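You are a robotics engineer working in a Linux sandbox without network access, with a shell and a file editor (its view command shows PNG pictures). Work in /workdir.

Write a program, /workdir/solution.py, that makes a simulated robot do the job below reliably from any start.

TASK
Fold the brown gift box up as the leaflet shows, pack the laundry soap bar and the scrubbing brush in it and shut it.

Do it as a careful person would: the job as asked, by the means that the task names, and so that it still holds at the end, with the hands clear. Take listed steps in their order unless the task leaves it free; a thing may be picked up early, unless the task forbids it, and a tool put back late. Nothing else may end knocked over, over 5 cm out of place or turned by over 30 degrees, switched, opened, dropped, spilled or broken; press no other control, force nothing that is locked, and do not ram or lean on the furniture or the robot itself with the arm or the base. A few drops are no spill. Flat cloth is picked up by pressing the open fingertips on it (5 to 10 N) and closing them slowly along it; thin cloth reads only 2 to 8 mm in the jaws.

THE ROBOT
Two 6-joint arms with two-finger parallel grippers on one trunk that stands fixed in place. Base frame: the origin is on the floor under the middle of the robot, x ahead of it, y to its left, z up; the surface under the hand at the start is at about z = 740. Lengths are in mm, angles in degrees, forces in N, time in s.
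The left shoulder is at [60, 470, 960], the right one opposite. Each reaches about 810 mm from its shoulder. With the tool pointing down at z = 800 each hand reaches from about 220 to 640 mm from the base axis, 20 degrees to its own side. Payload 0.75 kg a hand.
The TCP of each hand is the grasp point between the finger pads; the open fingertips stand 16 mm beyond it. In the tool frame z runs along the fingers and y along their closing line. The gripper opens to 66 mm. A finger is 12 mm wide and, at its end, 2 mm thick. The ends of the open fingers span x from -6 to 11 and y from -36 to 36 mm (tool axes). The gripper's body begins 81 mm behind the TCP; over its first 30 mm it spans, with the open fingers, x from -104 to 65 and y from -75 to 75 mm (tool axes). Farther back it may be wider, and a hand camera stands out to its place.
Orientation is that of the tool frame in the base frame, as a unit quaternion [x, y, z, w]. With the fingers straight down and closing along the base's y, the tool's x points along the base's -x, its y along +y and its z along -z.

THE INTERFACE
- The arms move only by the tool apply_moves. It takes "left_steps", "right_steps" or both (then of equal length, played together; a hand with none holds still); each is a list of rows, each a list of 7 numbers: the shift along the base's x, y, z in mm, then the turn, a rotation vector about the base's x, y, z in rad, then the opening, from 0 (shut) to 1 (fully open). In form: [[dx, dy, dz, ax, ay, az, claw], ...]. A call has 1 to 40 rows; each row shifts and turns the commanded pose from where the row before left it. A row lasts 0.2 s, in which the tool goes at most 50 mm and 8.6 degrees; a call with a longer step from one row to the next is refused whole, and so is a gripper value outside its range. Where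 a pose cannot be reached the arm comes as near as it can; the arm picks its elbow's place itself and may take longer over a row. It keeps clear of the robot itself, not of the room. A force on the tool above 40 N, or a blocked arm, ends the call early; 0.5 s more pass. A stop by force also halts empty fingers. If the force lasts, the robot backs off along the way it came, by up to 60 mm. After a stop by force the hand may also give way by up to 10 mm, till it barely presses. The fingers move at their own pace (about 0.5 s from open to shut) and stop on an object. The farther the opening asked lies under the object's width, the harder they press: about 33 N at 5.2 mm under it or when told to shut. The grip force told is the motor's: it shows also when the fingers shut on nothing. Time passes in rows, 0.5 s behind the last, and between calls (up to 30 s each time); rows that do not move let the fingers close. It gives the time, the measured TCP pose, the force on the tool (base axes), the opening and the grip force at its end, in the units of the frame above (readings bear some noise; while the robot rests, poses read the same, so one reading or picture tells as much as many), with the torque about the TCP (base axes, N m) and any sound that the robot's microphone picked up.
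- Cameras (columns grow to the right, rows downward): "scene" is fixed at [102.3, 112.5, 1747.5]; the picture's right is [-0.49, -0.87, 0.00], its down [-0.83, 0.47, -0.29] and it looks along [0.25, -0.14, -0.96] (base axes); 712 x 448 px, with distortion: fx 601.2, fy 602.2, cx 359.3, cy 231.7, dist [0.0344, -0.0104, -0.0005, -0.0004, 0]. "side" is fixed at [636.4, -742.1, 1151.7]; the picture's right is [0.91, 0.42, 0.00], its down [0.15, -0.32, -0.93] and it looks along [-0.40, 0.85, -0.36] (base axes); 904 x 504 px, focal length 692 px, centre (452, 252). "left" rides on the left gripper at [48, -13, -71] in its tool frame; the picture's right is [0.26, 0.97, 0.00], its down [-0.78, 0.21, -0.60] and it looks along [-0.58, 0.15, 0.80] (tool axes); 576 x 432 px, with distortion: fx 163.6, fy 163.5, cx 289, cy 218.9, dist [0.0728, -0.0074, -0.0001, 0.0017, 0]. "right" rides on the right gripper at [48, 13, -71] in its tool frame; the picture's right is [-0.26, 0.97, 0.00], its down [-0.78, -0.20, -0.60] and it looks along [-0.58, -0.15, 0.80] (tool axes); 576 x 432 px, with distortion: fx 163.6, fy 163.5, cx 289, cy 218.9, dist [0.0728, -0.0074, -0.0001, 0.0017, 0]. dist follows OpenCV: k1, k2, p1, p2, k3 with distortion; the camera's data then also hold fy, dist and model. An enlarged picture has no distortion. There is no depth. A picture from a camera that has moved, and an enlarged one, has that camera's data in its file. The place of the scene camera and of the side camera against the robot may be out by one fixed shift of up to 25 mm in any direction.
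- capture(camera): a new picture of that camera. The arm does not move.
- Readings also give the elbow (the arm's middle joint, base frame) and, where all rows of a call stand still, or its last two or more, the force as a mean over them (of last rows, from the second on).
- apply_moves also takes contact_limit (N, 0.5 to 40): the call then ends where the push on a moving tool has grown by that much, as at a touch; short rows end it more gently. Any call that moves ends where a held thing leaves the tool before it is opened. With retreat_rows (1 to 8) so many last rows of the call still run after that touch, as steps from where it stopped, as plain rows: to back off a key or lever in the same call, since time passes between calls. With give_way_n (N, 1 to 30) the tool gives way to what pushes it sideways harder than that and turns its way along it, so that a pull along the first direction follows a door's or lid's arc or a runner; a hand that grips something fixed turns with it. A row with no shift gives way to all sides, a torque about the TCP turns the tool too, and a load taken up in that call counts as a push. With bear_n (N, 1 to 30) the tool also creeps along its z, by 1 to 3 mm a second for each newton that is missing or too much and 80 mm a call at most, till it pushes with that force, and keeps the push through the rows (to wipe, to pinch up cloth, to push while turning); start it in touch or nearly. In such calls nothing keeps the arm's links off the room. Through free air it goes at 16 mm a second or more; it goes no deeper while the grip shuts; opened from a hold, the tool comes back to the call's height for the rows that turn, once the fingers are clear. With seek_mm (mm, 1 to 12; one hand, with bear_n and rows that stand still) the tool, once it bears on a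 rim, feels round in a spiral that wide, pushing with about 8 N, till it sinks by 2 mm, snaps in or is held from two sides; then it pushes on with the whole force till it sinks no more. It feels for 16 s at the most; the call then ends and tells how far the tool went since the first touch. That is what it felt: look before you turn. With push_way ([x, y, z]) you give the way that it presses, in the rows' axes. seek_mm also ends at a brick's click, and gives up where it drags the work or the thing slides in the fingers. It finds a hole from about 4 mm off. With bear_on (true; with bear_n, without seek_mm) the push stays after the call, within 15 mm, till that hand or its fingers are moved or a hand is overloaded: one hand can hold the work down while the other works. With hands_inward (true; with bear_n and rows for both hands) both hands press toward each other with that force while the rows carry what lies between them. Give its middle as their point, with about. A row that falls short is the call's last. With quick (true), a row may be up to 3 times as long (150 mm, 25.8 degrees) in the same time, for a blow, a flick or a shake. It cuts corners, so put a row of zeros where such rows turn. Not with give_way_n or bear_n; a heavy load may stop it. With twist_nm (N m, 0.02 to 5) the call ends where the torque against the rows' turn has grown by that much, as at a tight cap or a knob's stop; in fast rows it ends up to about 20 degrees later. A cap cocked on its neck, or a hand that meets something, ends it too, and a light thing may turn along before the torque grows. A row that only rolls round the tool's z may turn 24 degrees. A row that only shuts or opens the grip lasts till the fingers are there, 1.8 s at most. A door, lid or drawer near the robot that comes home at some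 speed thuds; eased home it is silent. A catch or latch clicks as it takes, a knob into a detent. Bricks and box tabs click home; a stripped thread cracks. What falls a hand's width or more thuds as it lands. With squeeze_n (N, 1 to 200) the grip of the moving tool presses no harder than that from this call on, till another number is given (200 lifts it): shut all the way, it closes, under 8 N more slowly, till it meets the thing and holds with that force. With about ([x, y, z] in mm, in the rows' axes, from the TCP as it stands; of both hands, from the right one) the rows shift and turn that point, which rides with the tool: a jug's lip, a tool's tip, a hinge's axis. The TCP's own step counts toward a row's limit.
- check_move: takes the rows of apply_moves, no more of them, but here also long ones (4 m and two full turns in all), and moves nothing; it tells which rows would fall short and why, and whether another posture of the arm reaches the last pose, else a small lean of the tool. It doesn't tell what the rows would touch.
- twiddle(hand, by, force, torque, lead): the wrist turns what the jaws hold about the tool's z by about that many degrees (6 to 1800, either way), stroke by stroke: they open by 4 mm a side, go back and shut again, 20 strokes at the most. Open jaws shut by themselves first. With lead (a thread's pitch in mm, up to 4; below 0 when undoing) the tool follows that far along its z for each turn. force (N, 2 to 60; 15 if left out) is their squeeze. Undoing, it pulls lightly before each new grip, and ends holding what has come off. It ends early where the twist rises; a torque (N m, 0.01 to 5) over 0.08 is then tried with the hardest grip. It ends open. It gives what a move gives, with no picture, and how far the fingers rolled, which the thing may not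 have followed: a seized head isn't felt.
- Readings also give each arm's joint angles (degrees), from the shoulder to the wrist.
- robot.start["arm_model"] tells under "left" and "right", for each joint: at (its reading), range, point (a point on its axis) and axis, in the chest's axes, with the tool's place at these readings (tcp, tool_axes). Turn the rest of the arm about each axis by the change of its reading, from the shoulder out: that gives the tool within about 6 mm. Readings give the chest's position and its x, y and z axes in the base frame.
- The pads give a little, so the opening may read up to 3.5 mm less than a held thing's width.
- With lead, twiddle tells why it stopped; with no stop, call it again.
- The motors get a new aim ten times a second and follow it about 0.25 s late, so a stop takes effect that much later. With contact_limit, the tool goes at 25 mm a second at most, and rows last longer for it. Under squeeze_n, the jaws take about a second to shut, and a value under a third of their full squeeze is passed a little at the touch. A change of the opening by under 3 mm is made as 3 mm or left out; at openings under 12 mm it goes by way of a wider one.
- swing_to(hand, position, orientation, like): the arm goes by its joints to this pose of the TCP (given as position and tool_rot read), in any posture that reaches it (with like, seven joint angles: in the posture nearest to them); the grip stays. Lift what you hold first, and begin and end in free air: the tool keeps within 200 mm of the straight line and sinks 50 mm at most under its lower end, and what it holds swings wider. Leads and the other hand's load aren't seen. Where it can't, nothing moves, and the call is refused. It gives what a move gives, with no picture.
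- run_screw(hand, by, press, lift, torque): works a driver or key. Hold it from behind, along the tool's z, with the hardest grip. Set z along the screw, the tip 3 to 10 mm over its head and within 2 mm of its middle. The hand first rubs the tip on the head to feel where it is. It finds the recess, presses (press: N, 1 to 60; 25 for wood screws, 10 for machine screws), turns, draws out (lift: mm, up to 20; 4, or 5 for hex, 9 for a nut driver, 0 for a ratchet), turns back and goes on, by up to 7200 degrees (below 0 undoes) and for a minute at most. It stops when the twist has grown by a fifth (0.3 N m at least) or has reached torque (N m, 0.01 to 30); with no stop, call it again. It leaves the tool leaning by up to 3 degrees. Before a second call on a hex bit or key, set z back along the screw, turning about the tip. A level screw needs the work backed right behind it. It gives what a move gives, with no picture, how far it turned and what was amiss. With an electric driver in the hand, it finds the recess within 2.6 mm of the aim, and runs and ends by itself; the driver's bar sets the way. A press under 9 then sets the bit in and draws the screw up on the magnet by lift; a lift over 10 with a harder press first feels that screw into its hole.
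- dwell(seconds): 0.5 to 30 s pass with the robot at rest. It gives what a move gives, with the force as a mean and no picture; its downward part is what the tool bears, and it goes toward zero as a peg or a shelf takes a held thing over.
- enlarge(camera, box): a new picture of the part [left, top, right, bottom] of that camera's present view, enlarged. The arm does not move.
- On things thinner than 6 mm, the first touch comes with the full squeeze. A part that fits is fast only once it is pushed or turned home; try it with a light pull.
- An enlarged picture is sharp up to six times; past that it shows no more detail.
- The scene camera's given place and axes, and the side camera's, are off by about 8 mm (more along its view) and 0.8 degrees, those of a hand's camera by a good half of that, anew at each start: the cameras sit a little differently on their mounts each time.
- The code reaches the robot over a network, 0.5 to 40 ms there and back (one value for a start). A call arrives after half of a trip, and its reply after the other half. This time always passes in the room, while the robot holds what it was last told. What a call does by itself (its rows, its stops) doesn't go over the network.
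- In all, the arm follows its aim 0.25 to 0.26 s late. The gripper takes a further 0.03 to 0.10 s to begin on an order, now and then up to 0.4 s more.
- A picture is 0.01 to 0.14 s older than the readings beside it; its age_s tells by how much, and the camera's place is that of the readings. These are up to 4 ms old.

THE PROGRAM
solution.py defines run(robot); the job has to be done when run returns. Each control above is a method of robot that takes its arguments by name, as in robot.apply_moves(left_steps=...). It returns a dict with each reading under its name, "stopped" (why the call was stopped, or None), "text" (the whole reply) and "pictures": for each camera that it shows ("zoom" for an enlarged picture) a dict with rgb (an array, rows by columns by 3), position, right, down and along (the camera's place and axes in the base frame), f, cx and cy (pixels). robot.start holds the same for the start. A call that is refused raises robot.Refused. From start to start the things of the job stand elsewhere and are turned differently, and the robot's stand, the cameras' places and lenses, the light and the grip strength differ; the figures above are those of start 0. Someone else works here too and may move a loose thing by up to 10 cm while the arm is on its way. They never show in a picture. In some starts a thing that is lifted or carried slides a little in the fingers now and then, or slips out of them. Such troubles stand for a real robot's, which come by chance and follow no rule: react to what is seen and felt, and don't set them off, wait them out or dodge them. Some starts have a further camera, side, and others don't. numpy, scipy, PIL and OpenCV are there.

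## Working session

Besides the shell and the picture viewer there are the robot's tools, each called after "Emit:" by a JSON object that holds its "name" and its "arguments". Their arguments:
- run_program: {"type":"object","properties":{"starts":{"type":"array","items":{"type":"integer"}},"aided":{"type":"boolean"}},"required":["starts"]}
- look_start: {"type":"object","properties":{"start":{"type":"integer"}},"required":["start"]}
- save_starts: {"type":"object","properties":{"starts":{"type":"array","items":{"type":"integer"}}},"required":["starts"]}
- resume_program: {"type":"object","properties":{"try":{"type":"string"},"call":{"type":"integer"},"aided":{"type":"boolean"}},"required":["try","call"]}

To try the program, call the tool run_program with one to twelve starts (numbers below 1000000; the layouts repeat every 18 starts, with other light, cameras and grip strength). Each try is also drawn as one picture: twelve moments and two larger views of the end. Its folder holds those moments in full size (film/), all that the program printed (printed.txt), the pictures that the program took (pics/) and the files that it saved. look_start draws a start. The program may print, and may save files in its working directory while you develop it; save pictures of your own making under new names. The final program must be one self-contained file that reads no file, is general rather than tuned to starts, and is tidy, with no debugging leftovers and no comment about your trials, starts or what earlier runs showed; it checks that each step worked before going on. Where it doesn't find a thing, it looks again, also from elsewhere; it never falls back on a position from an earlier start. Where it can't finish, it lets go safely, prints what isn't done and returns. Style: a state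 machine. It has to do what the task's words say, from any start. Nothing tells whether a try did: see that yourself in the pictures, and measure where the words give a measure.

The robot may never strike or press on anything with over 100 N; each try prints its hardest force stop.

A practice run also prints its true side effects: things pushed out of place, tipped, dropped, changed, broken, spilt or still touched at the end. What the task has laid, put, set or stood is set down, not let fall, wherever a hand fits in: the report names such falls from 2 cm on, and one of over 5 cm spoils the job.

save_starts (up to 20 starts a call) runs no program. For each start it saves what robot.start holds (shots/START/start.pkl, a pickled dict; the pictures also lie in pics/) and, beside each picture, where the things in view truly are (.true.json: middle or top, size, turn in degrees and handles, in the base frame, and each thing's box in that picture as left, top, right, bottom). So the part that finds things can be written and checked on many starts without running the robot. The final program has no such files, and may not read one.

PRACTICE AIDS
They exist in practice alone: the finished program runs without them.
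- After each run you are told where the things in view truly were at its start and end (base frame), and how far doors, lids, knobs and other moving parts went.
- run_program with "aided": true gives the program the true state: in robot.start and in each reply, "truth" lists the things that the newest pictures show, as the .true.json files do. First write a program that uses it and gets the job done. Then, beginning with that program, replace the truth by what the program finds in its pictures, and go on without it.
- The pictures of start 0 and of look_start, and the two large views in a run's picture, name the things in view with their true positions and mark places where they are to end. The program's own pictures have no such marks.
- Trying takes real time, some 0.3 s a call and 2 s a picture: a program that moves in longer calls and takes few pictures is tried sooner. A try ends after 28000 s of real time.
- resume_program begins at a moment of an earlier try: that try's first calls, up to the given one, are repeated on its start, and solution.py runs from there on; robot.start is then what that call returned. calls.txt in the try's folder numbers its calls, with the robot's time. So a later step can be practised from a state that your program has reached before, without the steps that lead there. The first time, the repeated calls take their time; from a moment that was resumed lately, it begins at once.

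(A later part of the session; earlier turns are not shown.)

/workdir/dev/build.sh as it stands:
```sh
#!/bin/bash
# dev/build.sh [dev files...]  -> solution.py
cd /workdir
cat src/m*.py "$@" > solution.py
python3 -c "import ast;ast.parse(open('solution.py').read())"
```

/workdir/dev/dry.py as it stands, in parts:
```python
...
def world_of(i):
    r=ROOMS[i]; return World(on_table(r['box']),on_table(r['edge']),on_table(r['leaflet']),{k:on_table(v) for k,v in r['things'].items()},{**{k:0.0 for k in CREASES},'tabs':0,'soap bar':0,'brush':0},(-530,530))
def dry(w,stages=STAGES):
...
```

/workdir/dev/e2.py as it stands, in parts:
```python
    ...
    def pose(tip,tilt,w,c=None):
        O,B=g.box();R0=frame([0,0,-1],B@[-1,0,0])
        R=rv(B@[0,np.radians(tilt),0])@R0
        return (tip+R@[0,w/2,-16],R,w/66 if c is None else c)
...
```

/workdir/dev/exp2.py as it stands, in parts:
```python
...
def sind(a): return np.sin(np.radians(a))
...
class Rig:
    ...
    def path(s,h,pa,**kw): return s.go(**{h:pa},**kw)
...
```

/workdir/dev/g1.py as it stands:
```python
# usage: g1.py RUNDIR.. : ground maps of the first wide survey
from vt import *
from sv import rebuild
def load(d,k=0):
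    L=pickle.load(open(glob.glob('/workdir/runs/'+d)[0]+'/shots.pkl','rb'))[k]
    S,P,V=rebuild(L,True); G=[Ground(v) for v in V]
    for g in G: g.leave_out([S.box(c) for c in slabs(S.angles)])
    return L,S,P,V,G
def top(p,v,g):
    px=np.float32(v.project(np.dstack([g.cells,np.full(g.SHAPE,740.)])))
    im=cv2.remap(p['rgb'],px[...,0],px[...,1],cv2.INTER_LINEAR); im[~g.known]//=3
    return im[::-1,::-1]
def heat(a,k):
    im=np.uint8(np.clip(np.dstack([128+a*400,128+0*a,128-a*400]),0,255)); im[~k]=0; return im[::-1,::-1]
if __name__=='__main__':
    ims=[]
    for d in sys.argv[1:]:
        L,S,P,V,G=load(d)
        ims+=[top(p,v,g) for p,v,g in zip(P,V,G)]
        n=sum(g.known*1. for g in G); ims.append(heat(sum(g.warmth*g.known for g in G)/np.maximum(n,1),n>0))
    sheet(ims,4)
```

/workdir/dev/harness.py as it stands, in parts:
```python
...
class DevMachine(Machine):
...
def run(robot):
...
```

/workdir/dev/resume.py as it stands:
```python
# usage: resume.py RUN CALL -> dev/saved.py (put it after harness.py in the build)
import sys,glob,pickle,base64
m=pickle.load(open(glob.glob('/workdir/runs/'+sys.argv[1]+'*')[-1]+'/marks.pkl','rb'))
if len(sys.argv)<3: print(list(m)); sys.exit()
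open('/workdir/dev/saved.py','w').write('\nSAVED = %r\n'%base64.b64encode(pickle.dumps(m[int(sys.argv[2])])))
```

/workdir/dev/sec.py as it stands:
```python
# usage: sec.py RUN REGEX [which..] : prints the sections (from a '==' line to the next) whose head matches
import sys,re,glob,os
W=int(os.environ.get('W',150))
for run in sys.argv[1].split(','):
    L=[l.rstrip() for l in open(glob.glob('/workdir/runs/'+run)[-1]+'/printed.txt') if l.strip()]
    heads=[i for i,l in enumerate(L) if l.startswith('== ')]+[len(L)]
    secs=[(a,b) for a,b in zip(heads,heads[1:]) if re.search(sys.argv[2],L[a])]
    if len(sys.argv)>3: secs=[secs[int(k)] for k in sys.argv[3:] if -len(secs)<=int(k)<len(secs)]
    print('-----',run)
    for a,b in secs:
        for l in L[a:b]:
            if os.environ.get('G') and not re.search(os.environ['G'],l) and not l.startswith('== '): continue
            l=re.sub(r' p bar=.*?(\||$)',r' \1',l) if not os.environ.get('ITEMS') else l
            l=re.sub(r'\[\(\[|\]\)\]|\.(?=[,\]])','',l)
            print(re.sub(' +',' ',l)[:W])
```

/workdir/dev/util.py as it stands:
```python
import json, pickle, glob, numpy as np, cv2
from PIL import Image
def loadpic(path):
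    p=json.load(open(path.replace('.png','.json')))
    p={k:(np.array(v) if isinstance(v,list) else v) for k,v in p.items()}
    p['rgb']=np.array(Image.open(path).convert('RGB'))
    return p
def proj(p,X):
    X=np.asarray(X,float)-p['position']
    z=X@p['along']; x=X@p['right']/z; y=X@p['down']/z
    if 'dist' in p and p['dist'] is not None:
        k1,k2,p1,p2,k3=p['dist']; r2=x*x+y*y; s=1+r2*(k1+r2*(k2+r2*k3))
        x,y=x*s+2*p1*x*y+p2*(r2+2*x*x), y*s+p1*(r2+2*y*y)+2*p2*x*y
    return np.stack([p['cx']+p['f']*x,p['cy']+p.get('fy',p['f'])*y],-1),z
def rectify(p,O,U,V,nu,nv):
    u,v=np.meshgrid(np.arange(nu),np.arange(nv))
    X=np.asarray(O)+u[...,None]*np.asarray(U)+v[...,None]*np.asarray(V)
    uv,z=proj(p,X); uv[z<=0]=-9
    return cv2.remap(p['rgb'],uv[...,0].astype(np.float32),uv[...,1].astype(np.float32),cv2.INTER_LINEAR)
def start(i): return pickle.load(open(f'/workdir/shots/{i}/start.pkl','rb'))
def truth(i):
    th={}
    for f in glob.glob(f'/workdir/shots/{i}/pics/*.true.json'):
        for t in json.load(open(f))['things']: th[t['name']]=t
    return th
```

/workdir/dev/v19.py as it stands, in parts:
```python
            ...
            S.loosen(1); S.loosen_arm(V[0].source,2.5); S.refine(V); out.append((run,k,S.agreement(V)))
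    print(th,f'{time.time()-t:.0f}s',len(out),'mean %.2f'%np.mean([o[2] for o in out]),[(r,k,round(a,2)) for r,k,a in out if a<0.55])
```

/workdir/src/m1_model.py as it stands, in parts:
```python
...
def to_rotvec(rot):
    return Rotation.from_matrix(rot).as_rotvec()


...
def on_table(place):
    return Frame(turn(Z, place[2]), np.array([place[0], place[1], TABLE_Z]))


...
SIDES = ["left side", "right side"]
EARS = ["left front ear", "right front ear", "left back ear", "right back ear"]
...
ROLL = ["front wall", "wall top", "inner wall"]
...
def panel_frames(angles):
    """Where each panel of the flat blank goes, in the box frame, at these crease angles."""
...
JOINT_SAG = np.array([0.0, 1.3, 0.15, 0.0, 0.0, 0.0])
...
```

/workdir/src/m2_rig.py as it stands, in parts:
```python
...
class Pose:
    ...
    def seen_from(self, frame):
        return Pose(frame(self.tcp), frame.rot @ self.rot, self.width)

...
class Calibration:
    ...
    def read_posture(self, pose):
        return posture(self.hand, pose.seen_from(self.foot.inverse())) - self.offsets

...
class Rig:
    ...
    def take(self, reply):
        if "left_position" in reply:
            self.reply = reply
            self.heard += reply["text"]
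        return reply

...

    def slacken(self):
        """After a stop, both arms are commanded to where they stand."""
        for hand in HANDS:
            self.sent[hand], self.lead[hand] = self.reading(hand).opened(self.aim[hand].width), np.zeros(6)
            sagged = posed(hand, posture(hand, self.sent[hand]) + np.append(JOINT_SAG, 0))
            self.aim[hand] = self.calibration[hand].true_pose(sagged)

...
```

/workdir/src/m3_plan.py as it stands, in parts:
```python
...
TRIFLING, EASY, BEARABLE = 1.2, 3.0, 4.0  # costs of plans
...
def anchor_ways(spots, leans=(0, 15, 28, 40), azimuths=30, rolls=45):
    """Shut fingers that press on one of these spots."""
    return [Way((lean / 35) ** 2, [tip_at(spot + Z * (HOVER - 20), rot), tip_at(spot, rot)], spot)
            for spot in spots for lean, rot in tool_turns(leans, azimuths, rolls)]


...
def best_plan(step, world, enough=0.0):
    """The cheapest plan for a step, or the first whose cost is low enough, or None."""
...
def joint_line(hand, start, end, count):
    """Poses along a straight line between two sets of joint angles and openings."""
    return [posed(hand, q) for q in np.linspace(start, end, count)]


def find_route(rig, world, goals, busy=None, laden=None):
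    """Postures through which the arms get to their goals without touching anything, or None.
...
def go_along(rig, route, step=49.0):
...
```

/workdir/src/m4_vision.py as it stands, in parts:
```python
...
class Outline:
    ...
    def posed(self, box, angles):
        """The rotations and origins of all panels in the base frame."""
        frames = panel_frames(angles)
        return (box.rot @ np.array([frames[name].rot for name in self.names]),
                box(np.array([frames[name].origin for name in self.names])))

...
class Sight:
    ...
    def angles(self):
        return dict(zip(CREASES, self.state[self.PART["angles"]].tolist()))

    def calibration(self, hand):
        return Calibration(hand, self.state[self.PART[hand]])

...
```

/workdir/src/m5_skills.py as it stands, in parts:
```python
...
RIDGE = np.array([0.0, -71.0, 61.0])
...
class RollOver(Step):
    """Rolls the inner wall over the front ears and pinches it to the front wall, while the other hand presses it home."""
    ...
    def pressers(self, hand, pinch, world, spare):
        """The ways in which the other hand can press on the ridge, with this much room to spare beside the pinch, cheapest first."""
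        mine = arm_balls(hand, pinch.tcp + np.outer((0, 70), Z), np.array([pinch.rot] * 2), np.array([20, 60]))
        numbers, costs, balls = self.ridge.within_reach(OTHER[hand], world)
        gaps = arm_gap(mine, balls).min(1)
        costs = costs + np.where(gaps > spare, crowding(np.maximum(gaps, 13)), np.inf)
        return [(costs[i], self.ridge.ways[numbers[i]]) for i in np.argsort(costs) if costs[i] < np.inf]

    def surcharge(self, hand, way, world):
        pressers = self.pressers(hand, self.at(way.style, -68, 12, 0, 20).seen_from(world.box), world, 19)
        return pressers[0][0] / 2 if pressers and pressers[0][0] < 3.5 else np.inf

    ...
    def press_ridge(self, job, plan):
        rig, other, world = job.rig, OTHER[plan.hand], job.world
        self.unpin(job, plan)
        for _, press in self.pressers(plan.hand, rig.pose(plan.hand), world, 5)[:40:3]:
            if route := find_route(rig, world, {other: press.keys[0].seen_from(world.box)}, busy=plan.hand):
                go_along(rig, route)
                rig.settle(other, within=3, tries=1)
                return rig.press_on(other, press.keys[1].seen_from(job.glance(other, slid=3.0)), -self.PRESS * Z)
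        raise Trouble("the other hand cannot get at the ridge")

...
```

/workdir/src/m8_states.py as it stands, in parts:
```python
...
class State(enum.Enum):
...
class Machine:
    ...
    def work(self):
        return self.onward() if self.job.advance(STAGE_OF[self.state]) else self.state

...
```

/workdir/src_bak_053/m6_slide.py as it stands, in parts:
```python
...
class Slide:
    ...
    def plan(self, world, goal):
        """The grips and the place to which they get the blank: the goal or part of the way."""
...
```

```bash
cd /workdir && cat > dev/e78b.py <<'EOF'
import sys; sys.path.insert(0,'/workdir/dev'); from ed import *
sub(R,"""    def slacken(self):""","""    def can_go(self, hand, poses):
        \"\"\"Whether the robot itself would let a hand go through these poses.\"\"\"
        sent = [self.sent[hand], *(posed(hand, self.calibration[hand].read_posture(pose) - np.append(JOINT_SAG, 0)) for pose in poses)]
        rows = [[*map(float, b.tcp - a.tcp), *map(float, to_rotvec(b.rot @ a.rot.T)), 0.0] for a, b in zip(sent, sent[1:])]
        return "short" not in self.take(self.robot.check_move(**{f"{hand}_steps": rows}))["text"]

    def slacken(self):""")
sub(K,"""        for _, press in self.pressers(plan.hand, rig.pose(plan.hand), world, 5)[:40:3]:
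            if route := find_route(rig, world, {other: press.keys[0].seen_from(world.box)}, busy=plan.hand):
                go_along(rig, route)""","""        for _, press in self.pressers(plan.hand, rig.pose(plan.hand), world, 5)[:60:3]:
            route = find_route(rig, world, {other: press.keys[0].seen_from(world.box)}, busy=plan.hand) or []
            poses = [pose for a, b in zip(route, route[1:]) for pose in joint_line(other, a[other], b[other], 9)]
            if route and rig.can_go(other, [*poses, press.keys[1].seen_from(world.box)]):
                go_along(rig, route)""")
EOF
python3 dev/e78b.py && python3 dev/resume.py 077_start86 | tail -3 && cat > dev/t78.py <<'EOF'

def ridge_ways(offsets):
    ways = []
    for way in anchor_ways([RIDGE + X * x for x in offsets], (0, 14, 27, 38), 30, 30):
        _, across, rise = way.keys[1].rot[:, 0]
        if abs(across) > 0.55 and abs(way.keys[1].rot[1, 2]) < sind(24):
            ways.append(replace(way, cost=way.cost + 4 * max(0, rise / across)))
    return ways

def main(job):
    check = job.rig.robot.check_move
    class R:
        def __getattr__(s, k): return getattr(robot, k)
        def check_move(s, **k):
            r = check(**k); print('CHECK', list(r), r['text'][:330]); return r
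    robot = job.rig.robot; job.rig.robot = R()
    m = DevMachine(job); m.until = State.LID_EDGES; m.MOST_TROUBLES = 0; m.run()
EOF
```

```text
[4, 22, 42, 59, 84, 116, 145, 157, 186, 218, 248, 276, 300, 312, 334, 355, 368, 391, 411, 422, 446, 468, 503, 539, 551, 621]
```

```bash
cd /workdir && python3 dev/resume.py 077_start86 468 && dev/build.sh dev/harness.py dev/saved.py dev/t78.py
```

```text
(no output)
```

Emit:
{"name": "resume_program", "arguments": {"try": "077_start86", "call": 468, "aided": true}}

```text
start 86: the program ran to its end; ended at 664 s after 31 calls; force stops 0; side effects: none; picture: runs/078_start86/film.png
truly, at the start (base frame, mm): brown gift box middle [313.0, 175.0, 741.0], turned 18.0 degrees; laundry soap bar middle [611.0, -104.0, 754.0], turned 79.0 degrees; brown gift box inside top [313.0, 177.0, 743.0], turned 18.0 degrees; scrubbing brush middle [538.0, 77.0, 755.0], turned 39.0 degrees; brown gift box right back ear middle [396.0, 310.0, 741.0], turned to 0.0 degrees (shut 90.0, open 0.0); brown gift box right side middle [428.0, 212.0, 741.0], turned to -0.0 degrees (shut 90.0, open 0.0); brown gift box back wall middle [281.0, 275.0, 741.0], turned to -0.0 degrees (shut 90.0, open 0.0); brown gift box right lid wing middle [352.0, 407.0, 741.0], turned to 0.0 degrees (shut 90.0, open 0.0); brown gift box right front ear middle [459.0, 115.0, 741.0], turned to -0.0 degrees (shut 90.0, open 0.0); brown gift box lid middle [250.0, 371.0, 741.0], turned to 0.0 degrees (shut 90.0, open 0.0); brown gift box front wall middle [346.0, 75.0, 741.0], turned to -0.0 degrees (shut 90.0, open 0.0); leaflet middle [460.0, 537.0, 873.0], turned -45.0 degrees; brown gift box left back ear middle [167.0, 236.0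, 741.0], turned to 0.0 degrees (shut 90.0, open 0.0); brown gift box wall top middle [356.0, 45.0, 741.0], turned to -0.0 degrees (shut 90.0, open 0.0); brown gift box left side middle [199.0, 138.0, 741.0], turned to 0.0 degrees (shut 90.0, open 0.0); brown gift box inner wall middle [365.0, 15.0, 741.0], turned to -0.0 degrees (shut 90.0, open 0.0)
truly, at the end (base frame, mm): brown gift box middle [440.0, -5.0, 742.0], turned 9.0 degrees; laundry soap bar middle [640.0, -285.0, 754.0], turned 14.0 degrees; brown gift box inside top [439.0, -4.0, 743.0], turned 9.0 degrees; scrubbing brush middle [599.0, 157.0, 755.0], turned 36.0 degrees; brown gift box wall top middle [452.0, -78.0, 800.0], turned to 69.6 degrees (shut 90.0, open 0.0); brown gift box inner wall middle [451.0, -74.0, 773.0], turned to 108.9 degrees (shut 90.0, open 0.0); brown gift box front wall middle [452.0, -81.0, 770.0], turned to 89.8 degrees (shut 90.0, open 0.0); brown gift box right back ear middle [490.0, 76.0, 771.0], turned to 92.3 degrees (shut 90.0, open 0.0); brown gift box right front ear middle [513.0, -68.0, 771.0], turned to 89.6 degrees (shut 90.0, open 0.0); brown gift box right side middle [531.0, 10.0, 770.0], turned to 88.9 degrees (shut 90.0, open 0.0); brown gift box left front ear middle [390.0, -88.0, 770.0], turned to 89.6 degrees (shut 90.0, open 0.0); brown gift box left back ear middle [367.0, 57.0, 770.0], turned to 90.0 degrees (shut 90.0, open 0.0); brown gift box back wall middle [423.0, 99.0, 742.0], turned to -0.0 degrees (shut 90.0, open 0.0); brown gift box left side middle [349.0, -20.0, 770.0], turned to 90.1 degrees (shut 90.0, open 0.0); brown gift box lid middle [407.0, 197.0, 741.0], turned to 0.0 degrees (shut 90.0, open 0.0); brown gift box right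 lid wing middle [513.0, 218.0, 742.0], turned to 0.4 degrees (shut 90.0, open 0.0)
truly, parts that move: brown gift box right back ear turns from 90 (shut) to 0 (open) degrees: 0 at the start, -32.8 to 172 on the way, 92.3 at the end; brown gift box right side turns from 90 (shut) to 0 (open) degrees: -0 at the start, -0 to 150.4 on the way, 88.9 at the end; brown gift box back wall turns from 90 (shut) to 0 (open) degrees: -0 at the start, -0.9 to 2.7 on the way, -0 at the end; brown gift box right lid wing turns from 90 (shut) to 0 (open) degrees: 0 at the start, 0 to 0.4 on the way, 0.4 at the end; brown gift box right front ear turns from 90 (shut) to 0 (open) degrees: -0 at the start, -32.5 to 172 on the way, 89.6 at the end; brown gift box lid turns from 90 (shut) to 0 (open) degrees: 0 at the start, -0.1 to 0.2 on the way, 0 at the end; brown gift box front wall turns from 90 (shut) to 0 (open) degrees: -0 at the start, -0.1 to 90.5 on the way, 89.8 at the end; brown gift box left back ear turns from 90 (shut) to 0 (open) degrees: 0 at the start, -78.1 to 172 on the way, 90 at the end
```

```bash
cd /workdir && grep -v lag runs/078_start86/printed.txt | cut -c1-420 | tail -30
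```

```text
   NOTE 1.68 times; it has an f, cx and cy of its own
== RollOver inner wall right cost 2.8 z 2,4,-9 tip 31,-194,52 anchor 25,120,3 0,0,-10
   glance err 5,1,-0 
   glance err 3,3,1 
   pinch 8.4 tip 35,-79,18 F 7,-1,0 A 27,116,3 F -2,-1,-22 t=653 #490 (440,-4,10) wt=70 iw=110 rs=89
CHECK ['stopped', 'text', 'left hand would fall short', 'truth', 'pictures'] left hand would fall short: row 18, 19 (row 18: the arm would meet the other arm; short by 33.0 mm and 10.0 degrees; another posture of the arm reaches the last pose)
   TROUBLE the other hand cannot get at the ridge t=658 #495 (440,-5,9) iw=109
Not done: roll the front wall over the ears and lock its tabs; fold the lid's wings and flap; raise the back wall; pack the soap bar and the brush; shut the lid; see that the lid stays shut. Last trouble: the other hand cannot get at the ridge
END t=664 #499 (440,-5,9) fw=90 wt=70 iw=109 ls=90 lfe=90 lbe=90 rs=89 rfe=90 rbe=92 p bar=640,-285,754,14,0 brush=599,157,755,36,0
                                                                                                                                                                                                                                                                                                                                                                                                                                    
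```

```bash
cd /workdir && cat > dev/e78c.py <<'EOF'
import sys; sys.path.insert(0,'/workdir/dev'); from ed import *
sub(R,"""        return "short" not in self.take(self.robot.check_move(**{f"{hand}_steps": rows}))["text"]""","""        return f"{hand} hand would fall short" not in self.take(self.robot.check_move(**{f"{hand}_steps": rows}))""")
EOF
python3 dev/e78c.py; cat > dev/g27.py <<'EOF'
# map of RollOver cost over box places, for presser margins
from vt import *
import dry
w=dry.world_of(0); w.things={}
A={**w.angles,**dict.fromkeys(SIDES+EARS,90.),'front wall':36.,'inner wall':8.}; w.angles=A
step=RollOver(A)
old=RollOver.pressers
for spare in map(int,sys.argv[1:]):
    RollOver.pressers=lambda s,h,p,w_,sp: old(s,h,p,w_,spare)
    print('spare',spare); t=time.time()
    for x in (345,390,435,480,525):
        row=[]
        for yaw in range(-180,180,18):
            c=[(p.cost if (p:=best_plan(step,replace(w,box=on_table([x,y,yaw])),TRIFLING)) else 99) for y in (-120,-60,0,60,120)]
            row.append(''.join(str(int(v)) if v<4 else '.' for v in c))
        print(x,' '.join(row),flush=True)
    print('   ',' '.join(f'{y:5d}' for y in range(-180,180,18)),f'{time.time()-t:.0f}s')
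EOF
cd dev; (timeout 500 python3 g27.py 19 > /tmp/a.txt &  timeout 500 python3 g27.py 30 > /tmp/b.txt; wait); cat /tmp/a.txt /tmp/b.txt
```

```text
spare 19
345 ..3.. .212. ..... ..... ..... ..... ..... ..... ..... .212. ..3.. ..... ..... ..... ..... ..... ...3. ..... ..... .....
390 ..22. .211. .2122 ..... ..... ..... ..... ..... 2212. .112. .22.. ..... ..... .3... ..... ..... ..... ...3. ..... .....
435 ...2. ..21. ..223 ..... ..... ..... ..... ..... 322.. .12.. .2... ..... ..... ..... ..... ..... ..... ..... ..... .....
480 ..... ..33. ..32. ..... ..... ..... ..... ..... .23.. .33.. ..... ..... ..... ..... ..... ..... ..... ..... ..... .....
525 ..... ..... ..... ..... ..... ..... ..... ..... ..... ..... ..... ..... ..... ..... ..... ..... ..... ..... ..... .....
     -180  -162  -144  -126  -108   -90   -72   -54   -36   -18     0    18    36    54    72    90   108   126   144   162 14s
spare 30
345 ..... .212. ..... ..... ..... ..... ..... ..... ..... .212. ..... ..... ..... ..... ..... ..... ...3. ..... ..... .....
390 ..22. .211. .2122 ..... ..... ..... ..... ..... 2212. .112. .22.. ..... ..... .3... ..... ..... ..... ...3. ..... .....
435 ..... ..21. ..223 ..... ..... ..... ..... ..... 322.. .12.. ..... ..... ..... ..... ..... ..... ..... ..... ..... .....
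480 ..... ..33. ..32. ..... ..... ..... ..... ..... .23.. .33.. ..... ..... ..... ..... ..... ..... ..... ..... ..... .....
525 ..... ..... ..... ..... ..... ..... ..... ..... ..... ..... ..... ..... ..... ..... ..... ..... ..... ..... ..... .....
     -180  -162  -144  -126  -108   -90   -72   -54   -36   -18     0    18    36    54    72    90   108   126   144   162 14s
```

```bash
cd /workdir && python3 - <<'EOF'
import sys; sys.path.insert(0,'/workdir/dev'); from ed import *
sub(K,".seen_from(world.box), world, 19)",".seen_from(world.box), world, 30)")
EOF
cd dev; (timeout 1700 python3 dry3.py 1 9 0 3 4 5 6 7 8 > /tmp/a.txt 2>&1 &  timeout 1700 python3 dry3.py 14 2 10 11 12 13 15 16 17 > /tmp/b.txt 2>&1; wait); grep -hv corner /tmp/a.txt /tmp/b.txt | grep -v "^The box" | sed -E 's/^([0-9]+ [0-9]+s).*(Rfw)/\1 \2/'
```

```text
Still running in the background as job /tmp/bash_jobs.1000/40dbc0dc6d9e (pid 4120).
```

```bash
cat /tmp/bash_jobs.1000/40dbc0dc6d9e/stdout /tmp/bash_jobs.1000/40dbc0dc6d9e/stderr | cut -c1-260
```

```text
1 93s Rfw1 [C 390,60,180 0] Riw2 St0 Nllw2 [C 615,-60,63 3] Fllw1 Nrlw1 Nlf1 Frlw2 Flf3 [C 410,24,-32 4] [C 322,60,-72 0] Rbw2 Psb1 Pb2 [C 367,90,-9 1] Sl1
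9 114s Rfw1 [C 367,30,-18 1] Riw2 St0 Nlf0 Nllw1 Nrlw3 [C 570,-60,45 2] Frlw0 Fllw2 Flf3 [C 390,30,-18 1] Rbw2 Psb2 Fetch-br(580,-172,123)3 Pb2 Sl1
0 72s Rfw2 Riw4 St0 Nlf0 Nllw1 [C 480,-90,27 0] Nrlw1 Frlw1 Flf1 [C 300,-30,-72 1] Fllw2 Rbw2 Pb0 Psb0 [C 323,-30,-27 0] Sl1
3 112s Rfw1 Riw2 St0 Nlf0 Nllw1 [C 547,-90,36 1] Nrlw1 Frlw1 Flf1 Fllw2 [C 368,0,-27 1] Rbw1 Pb0 Psb0 Sl1
4 87s Rfw1 Riw2 St0 Nlf1 [C 615,240,108 2] Nrlw1 Frlw2 Nllw2 Fllw3 Flf3 [C 457,0,-27 2] Rbw3 Pb1 Psb2 Sl2
5 96s Rfw1 Riw2 St0 Nlf0 Nllw1 [C 525,-120,45 0] Nrlw1 Frlw0 Flf2 Fllw3 [C 368,0,-27 0] Rbw1 Psb0 Pb0 Sl1
6 73s Rfw0 Riw4 St0 Nlf0 Nllw1 [C 457,-120,27 0] Nrlw1 Frlw1 Flf1 [C 501,-120,9 0] Fllw3 [C 345,0,-27 0] Rbw1 Pb0 Psb1 Sl1
7 146s Rfw1 Riw2 St0 Nlf0 Nllw1 Nrlw4 [C 570,-120,36 0] Fllw1 Flf2 Frlw2 [C 413,0,-36 0] Rbw2 Psb0 Pb1 Sl2
8 95s Rfw1 Riw2 St0 Nlf0 Nllw1 [C 323,-180,-36 0] Fllw1 Flf2 Nrlw3 Frlw3 [C 323,-30,-36 0] Rbw1 Pb0 Psb0 Sl2
14 105s Rfw1 [C 390,60,180 0] Riw2 St0 Nllw2 [C 637,150,108 1] Nlf0 Fllw1 Nrlw1 Frlw1 Flf2 [C 367,30,-153 2] Rbw2 Psb1 [C 390,60,171 0] Pb2 Sl1
2 116s Rfw1 [C 390,90,-162 0] Riw2 St0 Nlf1 Flf3 [C 570,60,135 1] Nllw1 Fllw0 Nrlw1 Frlw2 [C 390,0,-162 1] Rbw2 Pb1 Psb3 Sl1
10 81s Rfw1 Riw1 St0 Nlf0 Nllw1 [C 323,-210,-36 0] Fllw1 Flf1 Nrlw2 Frlw3 [C 367,0,-36 0] Rbw1 Pb0 Psb1 Sl2
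11 78s Rfw1 Riw4 St0 [C 323,210,-144 0] Nlf1 Flf2 Nrlw2 Frlw1 Nllw2 Fllw3 [C 300,30,-108 0] Rbw2 Psb0 Pb1 [C 323,30,-153 0] Sl1
12 125s Rfw1 Riw2 St0 Nlf0 Nllw1 [C 548,-90,45 1] Nrlw1 Frlw0 Flf2 Fllw2 [C 390,0,-36 0] Rbw1 Pb0 Psb0 Sl2
13 70s Rfw1 Riw2 St0 Nlf1 [C 507,-66,94 2] [C 547,-120,45 0] Nrlw1 Frlw0 Flf1 [C 525,-60,36 0] Nllw1 Fllw3 [C 367,60,-9 1] Rbw2 Psb1 Pb1 Sl1
15 97s Rfw1 [C 367,0,-18 1] Riw2 St0 Nlf0 Nllw1 Nrlw4 [C 570,-120,36 1] Fllw1 Flf2 Frlw2 [C 390,0,-36 0] Rbw1 Pb1 Psb1 Sl2
16 92s Rfw1 Riw2 St0 Nlf0 Nllw1 [C 525,-180,36 0] Flf1 Nrlw2 Frlw1 Fllw3 [C 368,0,-27 0] Rbw1 Psb0 Pb0 Sl1
17 177s Rfw0 [C 368,30,-18 1] Riw2 St0 Nlf0 Nllw1 Nrlw3 [C 548,-90,36 1] Frlw1 Flf1 Fllw2 [C 412,30,-18 0] Rbw2 Psb1 Pb2 Sl1
```

```bash
cd /workdir && python3 - <<'EOF'
import sys; sys.path.insert(0,'/workdir/dev'); from ed import *
sub(K,"return pressers[0][0] / 2 if pressers","return 0.5 + pressers[0][0] / 2 if pressers")
EOF
cat > dev/t79.py <<'EOF'

def main(job):
    m = DevMachine(job); m.until = State.LID_EDGES; m.MOST_TROUBLES = 1; m.run()
EOF
python3 dev/resume.py 077_start91 472 && dev/build.sh dev/harness.py dev/saved.py dev/t79.py
```

```text
(no output)
```

Emit:
{"name": "resume_program", "arguments": {"try": "077_start91", "call": 472, "aided": true}}

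```text
start 91: the program ran to its end; ended at 831 s after 109 calls; force stops 0; side effects: none; picture: runs/079_start91/film.png
truly, at the start (base frame, mm): brown gift box middle [353.0, 105.0, 741.0], turned 32.0 degrees; laundry soap bar middle [486.0, -139.0, 754.0], turned 98.0 degrees; brown gift box inside top [352.0, 107.0, 743.0], turned 32.0 degrees; scrubbing brush middle [595.0, -108.0, 755.0], turned -58.0 degrees; brown gift box back wall middle [297.0, 195.0, 741.0], turned to -0.0 degrees (shut 90.0, open 0.0); brown gift box left back ear middle [196.0, 129.0, 741.0], turned to 0.0 degrees (shut 90.0, open 0.0); brown gift box right back ear middle [400.0, 256.0, 741.0], turned to 0.0 degrees (shut 90.0, open 0.0); brown gift box lid middle [244.0, 280.0, 741.0], turned to 0.0 degrees (shut 90.0, open 0.0); brown gift box left side middle [251.0, 42.0, 741.0], turned to -0.0 degrees (shut 90.0, open 0.0); brown gift box right side middle [455.0, 169.0, 741.0], turned to -0.0 degrees (shut 90.0, open 0.0); brown gift box left lid wing middle [150.0, 225.0, 741.0], turned to 0.0 degrees (shut 90.0, open 0.0); brown gift box front wall middle [408.0, 16.0, 741.0], turned to -0.0 degrees (shut 90.0, open 0.0); brown gift box right lid wing middle [334.0, 340.0, 741.0], turned to 0.0 degrees (shut 90.0, open 0.0); brown gift box wall top middle [425.0, -11.0, 741.0], turned to -0.0 degrees (shut 90.0, open 0.0); brown gift box left front ear middle [305.0, -45.0, 741.0], turned to -0.0 degrees (shut 90.0, open 0.0); brown gift box right front ear middle [509.0, 82.0, 741.0], turned to -0.0 degrees (shut 90.0, open 0.0)
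truly, at the end (base frame, mm): brown gift box middle [356.0, 81.0, 742.0], turned -26.0 degrees; laundry soap bar middle [632.0, -287.0, 754.0], turned 17.0 degrees; brown gift box inside top [357.0, 82.0, 743.0], turned -26.0 degrees; scrubbing brush middle [590.0, -219.0, 755.0], turned -155.0 degrees; brown gift box inner wall middle [306.0, -20.0, 818.0], turned to 51.3 degrees (shut 90.0, open 0.0); brown gift box wall top middle [305.0, -23.0, 788.0], turned to -1.1 degrees (shut 90.0, open 0.0); brown gift box left front ear middle [268.0, 43.0, 770.0], turned to 90.1 degrees (shut 90.0, open 0.0); brown gift box right front ear middle [386.0, -17.0, 776.0], turned to 87.8 degrees (shut 90.0, open 0.0); brown gift box left side middle [274.0, 121.0, 770.0], turned to 90.5 degrees (shut 90.0, open 0.0); brown gift box front wall middle [314.0, -4.0, 764.0], turned to 50.2 degrees (shut 90.0, open 0.0); brown gift box right side middle [444.0, 38.0, 769.0], turned to 76.7 degrees (shut 90.0, open 0.0); brown gift box left back ear middle [333.0, 174.0, 770.0], turned to 89.0 degrees (shut 90.0, open 0.0); brown gift box right back ear middle [450.0, 115.0, 776.0], turned to 92.6 degrees (shut 90.0, open 0.0); brown gift box back wall middle [403.0, 175.0, 742.0], turned to 0.2 degrees (shut 90.0, open 0.0); brown gift box left lid wing middle [351.0, 316.0, 742.0], turned to 0.4 degrees (shut 90.0, open 0.0); brown gift box lid middle [447.0, 265.0, 742.0], turned to -0.3 degrees (shut 90.0, open 0.0)
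truly, parts that move: brown gift box back wall turns from 90 (shut) to 0 (open) degrees: -0 at the start, -3.6 to 10.7 on the way, 0.2 at the end; brown gift box left back ear turns from 90 (shut) to 0 (open) degrees: 0 at the start, -78.6 to 172 on the way, 89 at the end; brown gift box right back ear turns from 90 (shut) to 0 (open) degrees: 0 at the start, -78.1 to 172 on the way, 92.6 at the end; brown gift box lid turns from 90 (shut) to 0 (open) degrees: 0 at the start, -1.9 to 2.8 on the way, -0.3 at the end; brown gift box left side turns from 90 (shut) to 0 (open) degrees: -0 at the start, -0 to 161.4 on the way, 90.5 at the end; brown gift box right side turns from 90 (shut) to 0 (open) degrees: -0 at the start, -0 to 161.2 on the way, 76.7 at the end; brown gift box left lid wing turns from 90 (shut) to 0 (open) degrees: 0 at the start, 0 to 0.4 on the way, 0.4 at the end; brown gift box front wall turns from 90 (shut) to 0 (open) degrees: -0 at the start, -0.1 to 91.1 on the way, 50.2 at the end
```

```bash
cd /workdir; W=135 python3 dev/sec.py 079_start91 . | cut -c1-135 | head -70
```

```text
----- 079_start91
== Move to 401,29,-12 cpu 23
== Carry box right cost 0.3 z 0,2,-10 tip -93,0,37
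 glance err 10,-2,0 wt+25 iw-21
 carried tip -124,92,38 F -0,-0,-2 A -88,457,308 F -3,2,-2 t=684 #478 (393,32,-13^1) fw=51 wt=21 iw=70 ls=89 lfe=88 lbe=89 rs=91 rfe=88
 done t=688 #483 (393,32,-13) fw=50 wt=21 iw=70 ls=89 lfe=88 lbe=89 rs=91 rfe=88 rbe=92 | err 9,-2,0 wt+21 iw-18
== RollOver inner wall right cost 3.0 z 0,5,-8 tip 52,-104,55 anchor 55,120,3 0,0,-10
 glance err 9,-2,-0 wt+21 iw-18
 glance err 8,-3,0 wt+19 iw-17
 lag 1,-4,-2 tip 50,-105,48 F 4,6,-2 A 56,122,5 F 1,-3,-20 t=699 #492 (393,32,-13) fw=60
 lag 1,-2,-1 tip 51,-80,51 F 4,7,-2 A 56,122,5 F 1,-3,-20 t=700 #493 (393,32,-13) fw=88 lfe=90 rfe=90
 lag -0,-1,-0 tip 52,-78,46 F -1,1,-3 A 56,122,5 F 1,-3,-24 t=701 #494 (394,32,-13) fw=89 lfe=91
 lag 2,1,4 tip 50,-80,39 F 3,7,-2 A 56,122,5 F 1,-3,-22 t=702 #495 (394,32,-13) fw=85 wt=24 iw=83
 lag 1,10,12 tip 53,-97,36 F 5,10,-1 A 56,122,5 F 1,-2,-22 t=703 #496 (394,32,-13^1) fw=67 wt=21 iw=71 bw=0.8 rfe=89
 lag -4,8,4 tip 58,-95,32 F 0,0,-2 A 56,122,5 F 1,-3,-21 t=704 #497 (394,32,-13) fw=70 bw=-0.0
 lag -5,6,-0 tip 58,-91,25 F -6,-9,0 A 56,122,5 F 1,-4,-22 t=705 #498 (394,32,-13) fw=73 wt=19 iw=72
 lag -6,4,-7 tip 58,-92,24 F -3,-4,-2 A 56,122,5 F 0,-3,-20 t=706 #499 (394,32,-13) fw=71 wt=12 iw=77
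 lag -6,2,-10 tip 59,-94,23 F -4,-5,-6 A 56,122,5 F -1,-2,-19 t=707 #500 (394,32,-13) fw=69 iw=79
 pinch 46.0 tip 58,-101,21 F 5,4,-1 A 56,122,5 F 2,-4,-22 t=708 #502 (394,32,-13) fw=62 wt=20 iw=80
 pinch 46.0 tip 58,-105,21 F 3,2,-0 A 56,122,5 F 2,-4,-24 t=709 #503 (394,32,-13^1) fw=58 wt=22 iw=82
 pinch 46.0 tip 58,-111,20 F 4,2,1 A 56,122,5 F -0,-4,-22 t=710 #504 (394,32,-13^2) fw=51 wt=23 iw=88 bw=1.7
 pinch 46.0 tip 58,-115,18 F -0,-5,0 A 56,122,5 F 2,-3,-22 t=710 #505 (394,32,-13^2) fw=47 iw=92
 pinch 45.8 tip 58,-117,18 F -2,-13,0 A 56,122,5 F 1,-3,-20 t=711 #506 (394,32,-13^2) fw=44 iw=95
 TROUBLE the inner wall did not come upright t=714 #508 (394,32,-13) wt=21 iw=71 bw=-0.0 rs=82 rfe=79
 done t=724 #516 (396,28,-13) fw=44 wt=21 iw=71 ls=89 lfe=91 lbe=89 rs=82 rfe=79 rbe=92 | err 9,-1,0 wt+25 iw-20 rfe+7
== Move to 345,60,333 cpu 47
== Carry box left cost 0.7 z 0,-2,-10 tip -91,38,37
 glance err 9,-1,0 wt+25 iw-20 rfe+7
 carried tip -145,80,37 F 1,0,-1 A 8,-451,309 F 0,-0,2 t=757 #522 (338,62,-27) ls=90
 done t=763 #527 (338,62,-27) fw=44 wt=21 iw=71 ls=90 lfe=91 lbe=89 rs=82 rfe=79 rbe=92 | err 8,-1,0 fw-4 wt+21 iw-20 rfe+5
== StandSide right side right cost 0.8 z -4,3,-8 tip 114,-32,50 anchor -45,0,3 -0,-3,-10
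 glance err 8,-1,0 fw-4 wt+21 iw-20 rfe+5
 glance err 5,-2,0 fw-4 wt+21 iw-20 rfe+4
 lag 10,-5,2 tip 93,-30,44 F -5,-3,4 A -44,1,3 F 5,-1,-24 t=781 #540 (339,61,-27) rs=92 rfe=88
 lag 2,-1,3 tip 93,-30,44 F -6,-9,6 A -44,1,3 F 5,-0,-24 t=781 #541 (339,61,-27)
 lag -4,3,2 tip 93,-31,45 F -7,-8,5 A -44,1,3 F 6,-1,-24 t=782 #542 (339,61,-27)
 done t=792 #548 (339,61,-27) fw=44 wt=21 iw=71 ls=90 lfe=91 lbe=89 rs=92 rfe=88 rbe=92 | err 6,-0,0 fw-4 wt+20 iw-17 rfe-5
== RollOver inner wall right cost 3.1 z -3,5,-8 tip 23,-104,56 anchor 25,120,3 0,0,-10
 glance err 6,-0,1 fw-4 wt+20 iw-17 rfe-5
 glance err 6,-2,-0 fw-4 wt+20 iw-17 rfe-5
 lag -1,-2,-3 tip 17,-105,51 F 1,7,-2 A 23,121,6 F -1,-1,-18 t=803 #556 (339,61,-27) fw=62
 lag -0,-1,-2 tip 17,-80,54 F 1,10,-4 A 23,121,6 F -1,-2,-18 t=804 #557 (339,61,-27) fw=88 wt=5.7 iw=66 rfe=90
 lag -1,-4,-9 tip 18,-79,54 F -0,4,-15 A 23,121,6 F -0,-1,-16 t=806 #558 (339,61,-27) fw=89 wt=-20 iw=92
 lag -2,0,1 tip 26,-79,43 F -0,-1,4 A 21,115,7 F 1,-1,2 t=808 #560 (346,68,-27^2) fw=73 wt=11 iw=108 bw=1.5
 lag 3,6,7 tip 31,-94,41 F 2,9,-1 A 21,115,7 F 2,-1,3 t=809 #561 (352,76,-26) fw=54 wt=3.0 iw=71 bw=0.0 rfe=89
 lag -2,4,3 tip 33,-92,33 F 1,1,-2 A 21,115,7 F 1,-1,3 t=810 #562 (353,78,-26) fw=53
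 lag -1,3,1 tip 33,-89,24 F -1,-1,-2 A 21,115,7 F 2,-1,2 t=811 #563 (354,79,-26) fw=54
 lag -1,-0,-3 tip 31,-87,19 F -3,-9,2 A 21,115,7 F 1,-1,4 t=812 #564 (354,82,-26) fw=52 iw=75 rbe=93
 lag -1,-2,-6 tip 30,-85,20 F -2,-9,2 A 21,115,7 F 3,-0,3 t=814 #565 (351,78,-26) fw=59 iw=74 rs=91
 pinch 7.6 tip 36,-60,43 F -2,-10,-2 A 23,113,9 F 2,0,-0 t=816 #567 (353,78,-27^3) fw=84 wt=-12 iw=31 rs=77 rlw=2.0
 glance err -8,-19,-0 wt+86 iw+82 bw+5 ls+4 rs+15 rfe-6
 TROUBLE the box is not where it was t=824 #577 (356,81,-26) fw=50 wt=-1.1 iw=51 l=-0.3 rlw=1.3
Not done: roll the front wall over the ears and lock its tabs; fold the lid's wings and flap; raise the back wall; pack the soap bar an
END t=831 #581 (356,81,-26) fw=50 wt=-1.1 iw=51 ls=90 lfe=90 lbe=89 rs=77 rfe=88 rbe=93 rlw=1.3? 
```

```bash
cd /workdir && sed -n 101,140p src/m1_model.py | cut -c1-150; grep -n "^class RollOver" -A36 src/m5_skills.py | cut -c1-150
```

```text
BOARD = 2.8


@dataclass
class Panel:
    """A stiff part of the blank, as it lies flat. Its crease runs across `out`, `at` from the middle."""
    parent: str
    out: np.ndarray
    at: float
    outline: np.ndarray

    @property
    def length(self):
        return (self.outline @ self.out[:2]).max() - self.at


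def make_panels():
    def both_halves(half):
        return np.array(half + [(-x, y) for x, y in half[::-1]], float)

    panels = {
        "base": Panel("", Y, 0.0, both_halves([(91.5, -76.5), (91.5, 76.5)])),
        "front wall": Panel("base", -Y, 76.5, both_halves([(93, -133.3), (93, -76.5)])),
        "wall top": Panel("front wall", -Y, 133.3, both_halves([(89.5, -140.2), (89.5, -133.3)])),
        "inner wall": Panel("wall top", -Y, 140.2, both_halves([(86, -195.8), (89, -140.2)])),
        "back wall": Panel("base", Y, 76.5, both_halves([(92, 76.5), (92, 133.8)])),
        "lid": Panel("back wall", Y, 133.8, both_halves([(88, 133.8), (88, 276.8)])),
        "lid flap": Panel("lid", Y, 276.8, both_halves([(83, 276.8), (73, 325.4)])),
    }
    side = np.array([(91.5, -74.6), (148.6, -74.6), (148.6, 74.6), (91.5, 74.6)])
    ear = np.array([(95.3, 73.2), (147, 73.2), (147, 113), (137.2, 133), (95.3, 133)])
    wing = np.array([(87, 138.8), (106, 146.7), (120.5, 164.5), (136, 193.5), (136, 251), (87, 270.3)])
    for name, s in (("left", -1), ("right", 1)):
        panels[f"{name} side"] = Panel("base", s * X, 91.5, side * (s, 1))
        panels[f"{name} front ear"] = Panel(f"{name} side", -Y, 73.2, ear * (s, -1))
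        panels[f"{name} back ear"] = Panel(f"{name} side", Y, 73.2, ear * (s, 1))
        panels[f"{name} lid wing"] = Panel("lid", s * X, 87.0, wing * (s, 1))
    return panels


388:class RollOver(Step):
389-    """Rolls the inner wall over the front ears and pinches it to the front wall, while the other hand presses it home."""
390-    # The leading fingertip's y and z, the tool's lean and opening, and the push along y and z.
391-    OVER = [(-135, 80, 25, 30, 1, 0), (-110, 95, 25, 30, 3, 0), (-80, 100, 25, 30, 4, 0), (-62, 98, 22, 34, 4, -1),
392-            (-45, 89, 15, 42, 2, -3), (-33, 76, 8, 52, 0, -4), (-27, 60, 3, 60, 0, -6)]
393-    AGAIN = [(-76, 72, 32, 66, 0, 0), (-52, 81, 32, 66, 3, 0), (-26, 84, 32, 64, 4, 0), (-34, 74, 32, 53, 4, 0),
394-             (-28, 60, 18, 54, 3, -3)]
395-    DOWN = [(-27, 47, 0, 60, -1, -6), (-30, 35, 0, 58, -3, -5), (-37, 25, 0, 50, -4, -4), (-46, 17, 0, 42, -5, -2),
396-            (-54, 14, 0, 34, -6, 0)]
397-    name = "inner wall"
398-    touched = FRONT
399-    push = 8.0
400-    pinched = {"front wall": 90.0, "wall top": 70.0, "inner wall": 110.0}
401-    result = {**dict.fromkeys(ROLL + SIDES, 90.0), "tabs": 1}
402-    PRESS = 24.0
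403-
404-    def __init__(self, angles):
405-        self.hinge, rolled = hinge_of("front wall"), {**angles, **self.pinched}
406-        if angles["wall top"] + angles["inner wall"] > 70:
407-            self.path = np.array(self.AGAIN + self.DOWN, float)
408-        else:
409-            self.path = np.array(self.OVER + self.DOWN, float)
410-            leaning = self.hinge.length * (self.hinge.radial(min(angles["front wall"], 90)) - Z)
411-            self.path[:2, :2] += np.outer((1, 0.67), leaning[1:])
412-        ways = []
413-        for offset, finger, sideways in itertools.product((-52, -30, 30, 52), (1, -1), SIDEWAYS[1:-1]):
414-            grip = Grip(finger, offset, None, sideways)
415-            keys = [self.at(grip, *self.path[row, :4]) for row in (0, 2, -6, -3, -1)]
416-            ways.append(Way((sideways / 26) ** 2, [keys[0].shifted(Z * 65), *keys], grip))
417-        self.work = Choice(ways, [(1, angles), (4, rolled), (5, rolled)], self.touched)
418-        spots = lying(grid((-55, -25, 0, 25, 55), (20, 45, 100, 120)), angles)
419-        self.anchors = Choice(anchor_ways(spots), [(1, {**angles, "front wall": 90.0}), (1, rolled)])
420-        self.ridge = Choice(ridge_ways((-72, -50, -25, 0, 25, 50, 72)), [(1, rolled)], self.touched)
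421-
422-    def at(self, grip, y, z, lean, width):
423-        return tip_at(np.array([grip.offset, y, z]), self.hinge.facing(grip.finger, lean, grip.lean), width, -grip.finger)
424-
```

```bash
cd /workdir && cat > dev/e79.py <<'EOF'
import sys; sys.path.insert(0,'/workdir/dev'); from ed import *
sub(K,"""(-33, 76, 8, 52, 0, -4), (-27, 60, 3, 60, 0, -6)]
    AGAIN = [(-76, 72, 32, 66, 0, 0), (-52, 81, 32, 66, 3, 0), (-26, 84, 32, 64, 4, 0), (-34, 74, 32, 53, 4, 0),
             (-28, 60, 18, 54, 3, -3)]
    DOWN = [(-27, 47, 0, 60, -1, -6), (-30, 35, 0, 58, -3, -5), (-37, 25, 0, 50, -4, -4), (-46, 17, 0, 42, -5, -2),
            (-54, 14, 0, 34, -6, 0)]
""","""(-33, 76, 8, 52, 0, -4), (-27, 60, 3, 60, 0, -6), (-27, 47, 0, 60, -1, -6),
            (-30, 35, 0, 58, -3, -5), (-37, 25, 0, 50, -4, -4), (-46, 17, 0, 42, -5, -2), (-54, 14, 0, 34, -6, 0)]
    AGAIN = [(-39, 66, 28, 46, 4, -3), (-35, 56, 17, 46, 4, -5), (-34, 43, 6, 46, 3, -6), (-37, 31, 0, 43, 1, -6),
             (-44, 20, 0, 38, -2, -4), (-54, 14, 0, 32, -5, -1)]
""")
sub(K,"""        if angles["wall top"] + angles["inner wall"] > 70:
            self.path = np.array(self.AGAIN + self.DOWN, float)
        else:
            self.path = np.array(self.OVER + self.DOWN, float)
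""","""        if (bend := angles["wall top"] + angles["inner wall"]) > 38:
            self.path = np.array([*self.raising(min(angles["front wall"], 90), min(bend, 85)), *self.AGAIN], float)
        else:
            self.path = np.array(self.OVER, float)
""")
sub(K,"""    def at(self, grip, y, z, lean, width):
""","""    def raising(self, start, bend):
        \"\"\"The first stops when the inner wall is bent already. The fingertip keeps to the middle of its face.\"\"\"
        for wall, clear, push in ((start, 14, 0), (start / 2 + 45, 0, 3), (90, 0, 4)):
            face = panel_frames(dict(zip(ROLL, (wall, bend / 3, bend * 2 / 3))))["inner wall"]
            yield *face((0, -172, -clear))[1:], 32, 46, push, -1

    def at(self, grip, y, z, lean, width):
""")
EOF
python3 dev/e79.py && python3 dev/resume.py 077_start91 472 && dev/build.sh dev/harness.py dev/saved.py dev/t79.py && cd dev && python3 - <<'EOF'
from vt import *
import dry
w=dry.world_of(0); w.things={}
for fw,wt,iw in ((51,21,70),(52,53,63),(50,0,51),(88,70,100)):
    w.angles={**w.angles,**dict.fromkeys(SIDES+EARS,90.),**dict(zip(ROLL,(fw,wt,iw)))}
    s=RollOver(w.angles); print(s.path[:3,:2].round().tolist(),len(s.work.ways),[round(p.cost,1) if (p:=best_plan(s,replace(w,box=on_table(b)))) else None for b in ((390,0,-18),(367,30,-18),(390,60,180),(435,-30,4))])
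EOF
```

```text
[[-101.0, 85.0], [-66.0, 76.0], [-42.0, 68.0]] 34 [np.float64(2.2), np.float64(3.0), np.float64(2.9), None]
[[-100.0, 86.0], [-65.0, 76.0], [-42.0, 68.0]] 34 [np.float64(2.2), np.float64(3.0), np.float64(2.9), None]
[[-125.0, 85.0], [-81.0, 90.0], [-51.0, 86.0]] 34 [np.float64(2.2), np.float64(3.0), np.float64(2.9), None]
[[-46.0, 84.0], [-43.0, 69.0], [-42.0, 68.0]] 34 [np.float64(2.2), np.float64(3.0), np.float64(2.9), None]
```

Emit:
{"name": "resume_program", "arguments": {"try": "077_start91", "call": 472, "aided": true}}

```text
start 91: the program ran to its end; ended at 759 s after 75 calls; force stops 1, the hardest at 40 N; side effects: none; picture: runs/080_start91/film.png
truly, at the start (base frame, mm): brown gift box middle [353.0, 105.0, 741.0], turned 32.0 degrees; laundry soap bar middle [486.0, -139.0, 754.0], turned 98.0 degrees; brown gift box inside top [352.0, 107.0, 743.0], turned 32.0 degrees; scrubbing brush middle [595.0, -108.0, 755.0], turned -58.0 degrees; brown gift box back wall middle [297.0, 195.0, 741.0], turned to -0.0 degrees (shut 90.0, open 0.0); brown gift box left back ear middle [196.0, 129.0, 741.0], turned to 0.0 degrees (shut 90.0, open 0.0); brown gift box right back ear middle [400.0, 256.0, 741.0], turned to 0.0 degrees (shut 90.0, open 0.0); brown gift box lid middle [244.0, 280.0, 741.0], turned to 0.0 degrees (shut 90.0, open 0.0); brown gift box left side middle [251.0, 42.0, 741.0], turned to -0.0 degrees (shut 90.0, open 0.0); brown gift box right side middle [455.0, 169.0, 741.0], turned to -0.0 degrees (shut 90.0, open 0.0); brown gift box left lid wing middle [150.0, 225.0, 741.0], turned to 0.0 degrees (shut 90.0, open 0.0); brown gift box front wall middle [408.0, 16.0, 741.0], turned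 to -0.0 degrees (shut 90.0, open 0.0); brown gift box right lid wing middle [334.0, 340.0, 741.0], turned to 0.0 degrees (shut 90.0, open 0.0); brown gift box wall top middle [425.0, -11.0, 741.0], turned to -0.0 degrees (shut 90.0, open 0.0); brown gift box left front ear middle [305.0, -45.0, 741.0], turned to -0.0 degrees (shut 90.0, open 0.0); brown gift box right front ear middle [509.0, 82.0, 741.0], turned to -0.0 degrees (shut 90.0, open 0.0)
truly, at the end (base frame, mm): brown gift box middle [406.0, -42.0, 742.0], turned -22.0 degrees; laundry soap bar middle [632.0, -287.0, 754.0], turned 17.0 degrees; brown gift box inside top [407.0, -40.0, 743.0], turned -22.0 degrees; scrubbing brush middle [590.0, -219.0, 755.0], turned -155.0 degrees; brown gift box wall top middle [379.0, -110.0, 799.0], turned to 88.6 degrees (shut 90.0, open 0.0); brown gift box front wall middle [378.0, -113.0, 770.0], turned to 89.5 degrees (shut 90.0, open 0.0); brown gift box inner wall middle [381.0, -106.0, 771.0], turned to 90.7 degrees (shut 90.0, open 0.0); brown gift box left back ear middle [375.0, 50.0, 770.0], turned to 89.2 degrees (shut 90.0, open 0.0); brown gift box right front ear middle [436.0, -132.0, 769.0], turned to 89.6 degrees (shut 90.0, open 0.0); brown gift box left side middle [321.0, -8.0, 770.0], turned to 89.2 degrees (shut 90.0, open 0.0); brown gift box left lid wing middle [382.0, 192.0, 742.0], turned to 0.4 degrees (shut 90.0, open 0.0); brown gift box back wall middle [445.0, 56.0, 742.0], turned to -0.0 degrees (shut 90.0, open 0.0); brown gift box right side middle [491.0, -75.0, 770.0], turned to 91.2 degrees (shut 90.0, open 0.0); brown gift box lid middle [482.0, 149.0, 741.0], turned to 0.0 degrees (shut 90.0, open 0.0); brown gift box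 right back ear middle [490.0, 3.0, 769.0], turned to 92.4 degrees (shut 90.0, open 0.0); brown gift box lid flap middle [517.0, 238.0, 742.0], turned to 0.1 degrees (shut 90.0, open 0.0)
truly, parts that move: brown gift box back wall turns from 90 (shut) to 0 (open) degrees: -0 at the start, -1.6 to 1 on the way, -0 at the end; brown gift box left back ear turns from 90 (shut) to 0 (open) degrees: 0 at the start, 0 to 89.4 on the way, 89.2 at the end; brown gift box right back ear turns from 90 (shut) to 0 (open) degrees: 0 at the start, 0 to 92.5 on the way, 92.4 at the end; brown gift box lid turns from 90 (shut) to 0 (open) degrees: 0 at the start, -0.4 to 0.2 on the way, 0 at the end; brown gift box left side turns from 90 (shut) to 0 (open) degrees: -0 at the start, -0 to 89.6 on the way, 89.2 at the end; brown gift box right side turns from 90 (shut) to 0 (open) degrees: -0 at the start, -0 to 91.2 on the way, 91.2 at the end; brown gift box left lid wing turns from 90 (shut) to 0 (open) degrees: 0 at the start, 0 to 0.4 on the way, 0.4 at the end; brown gift box front wall turns from 90 (shut) to 0 (open) degrees: -0 at the start, -0 to 90.6 on the way, 89.5 at the end
```

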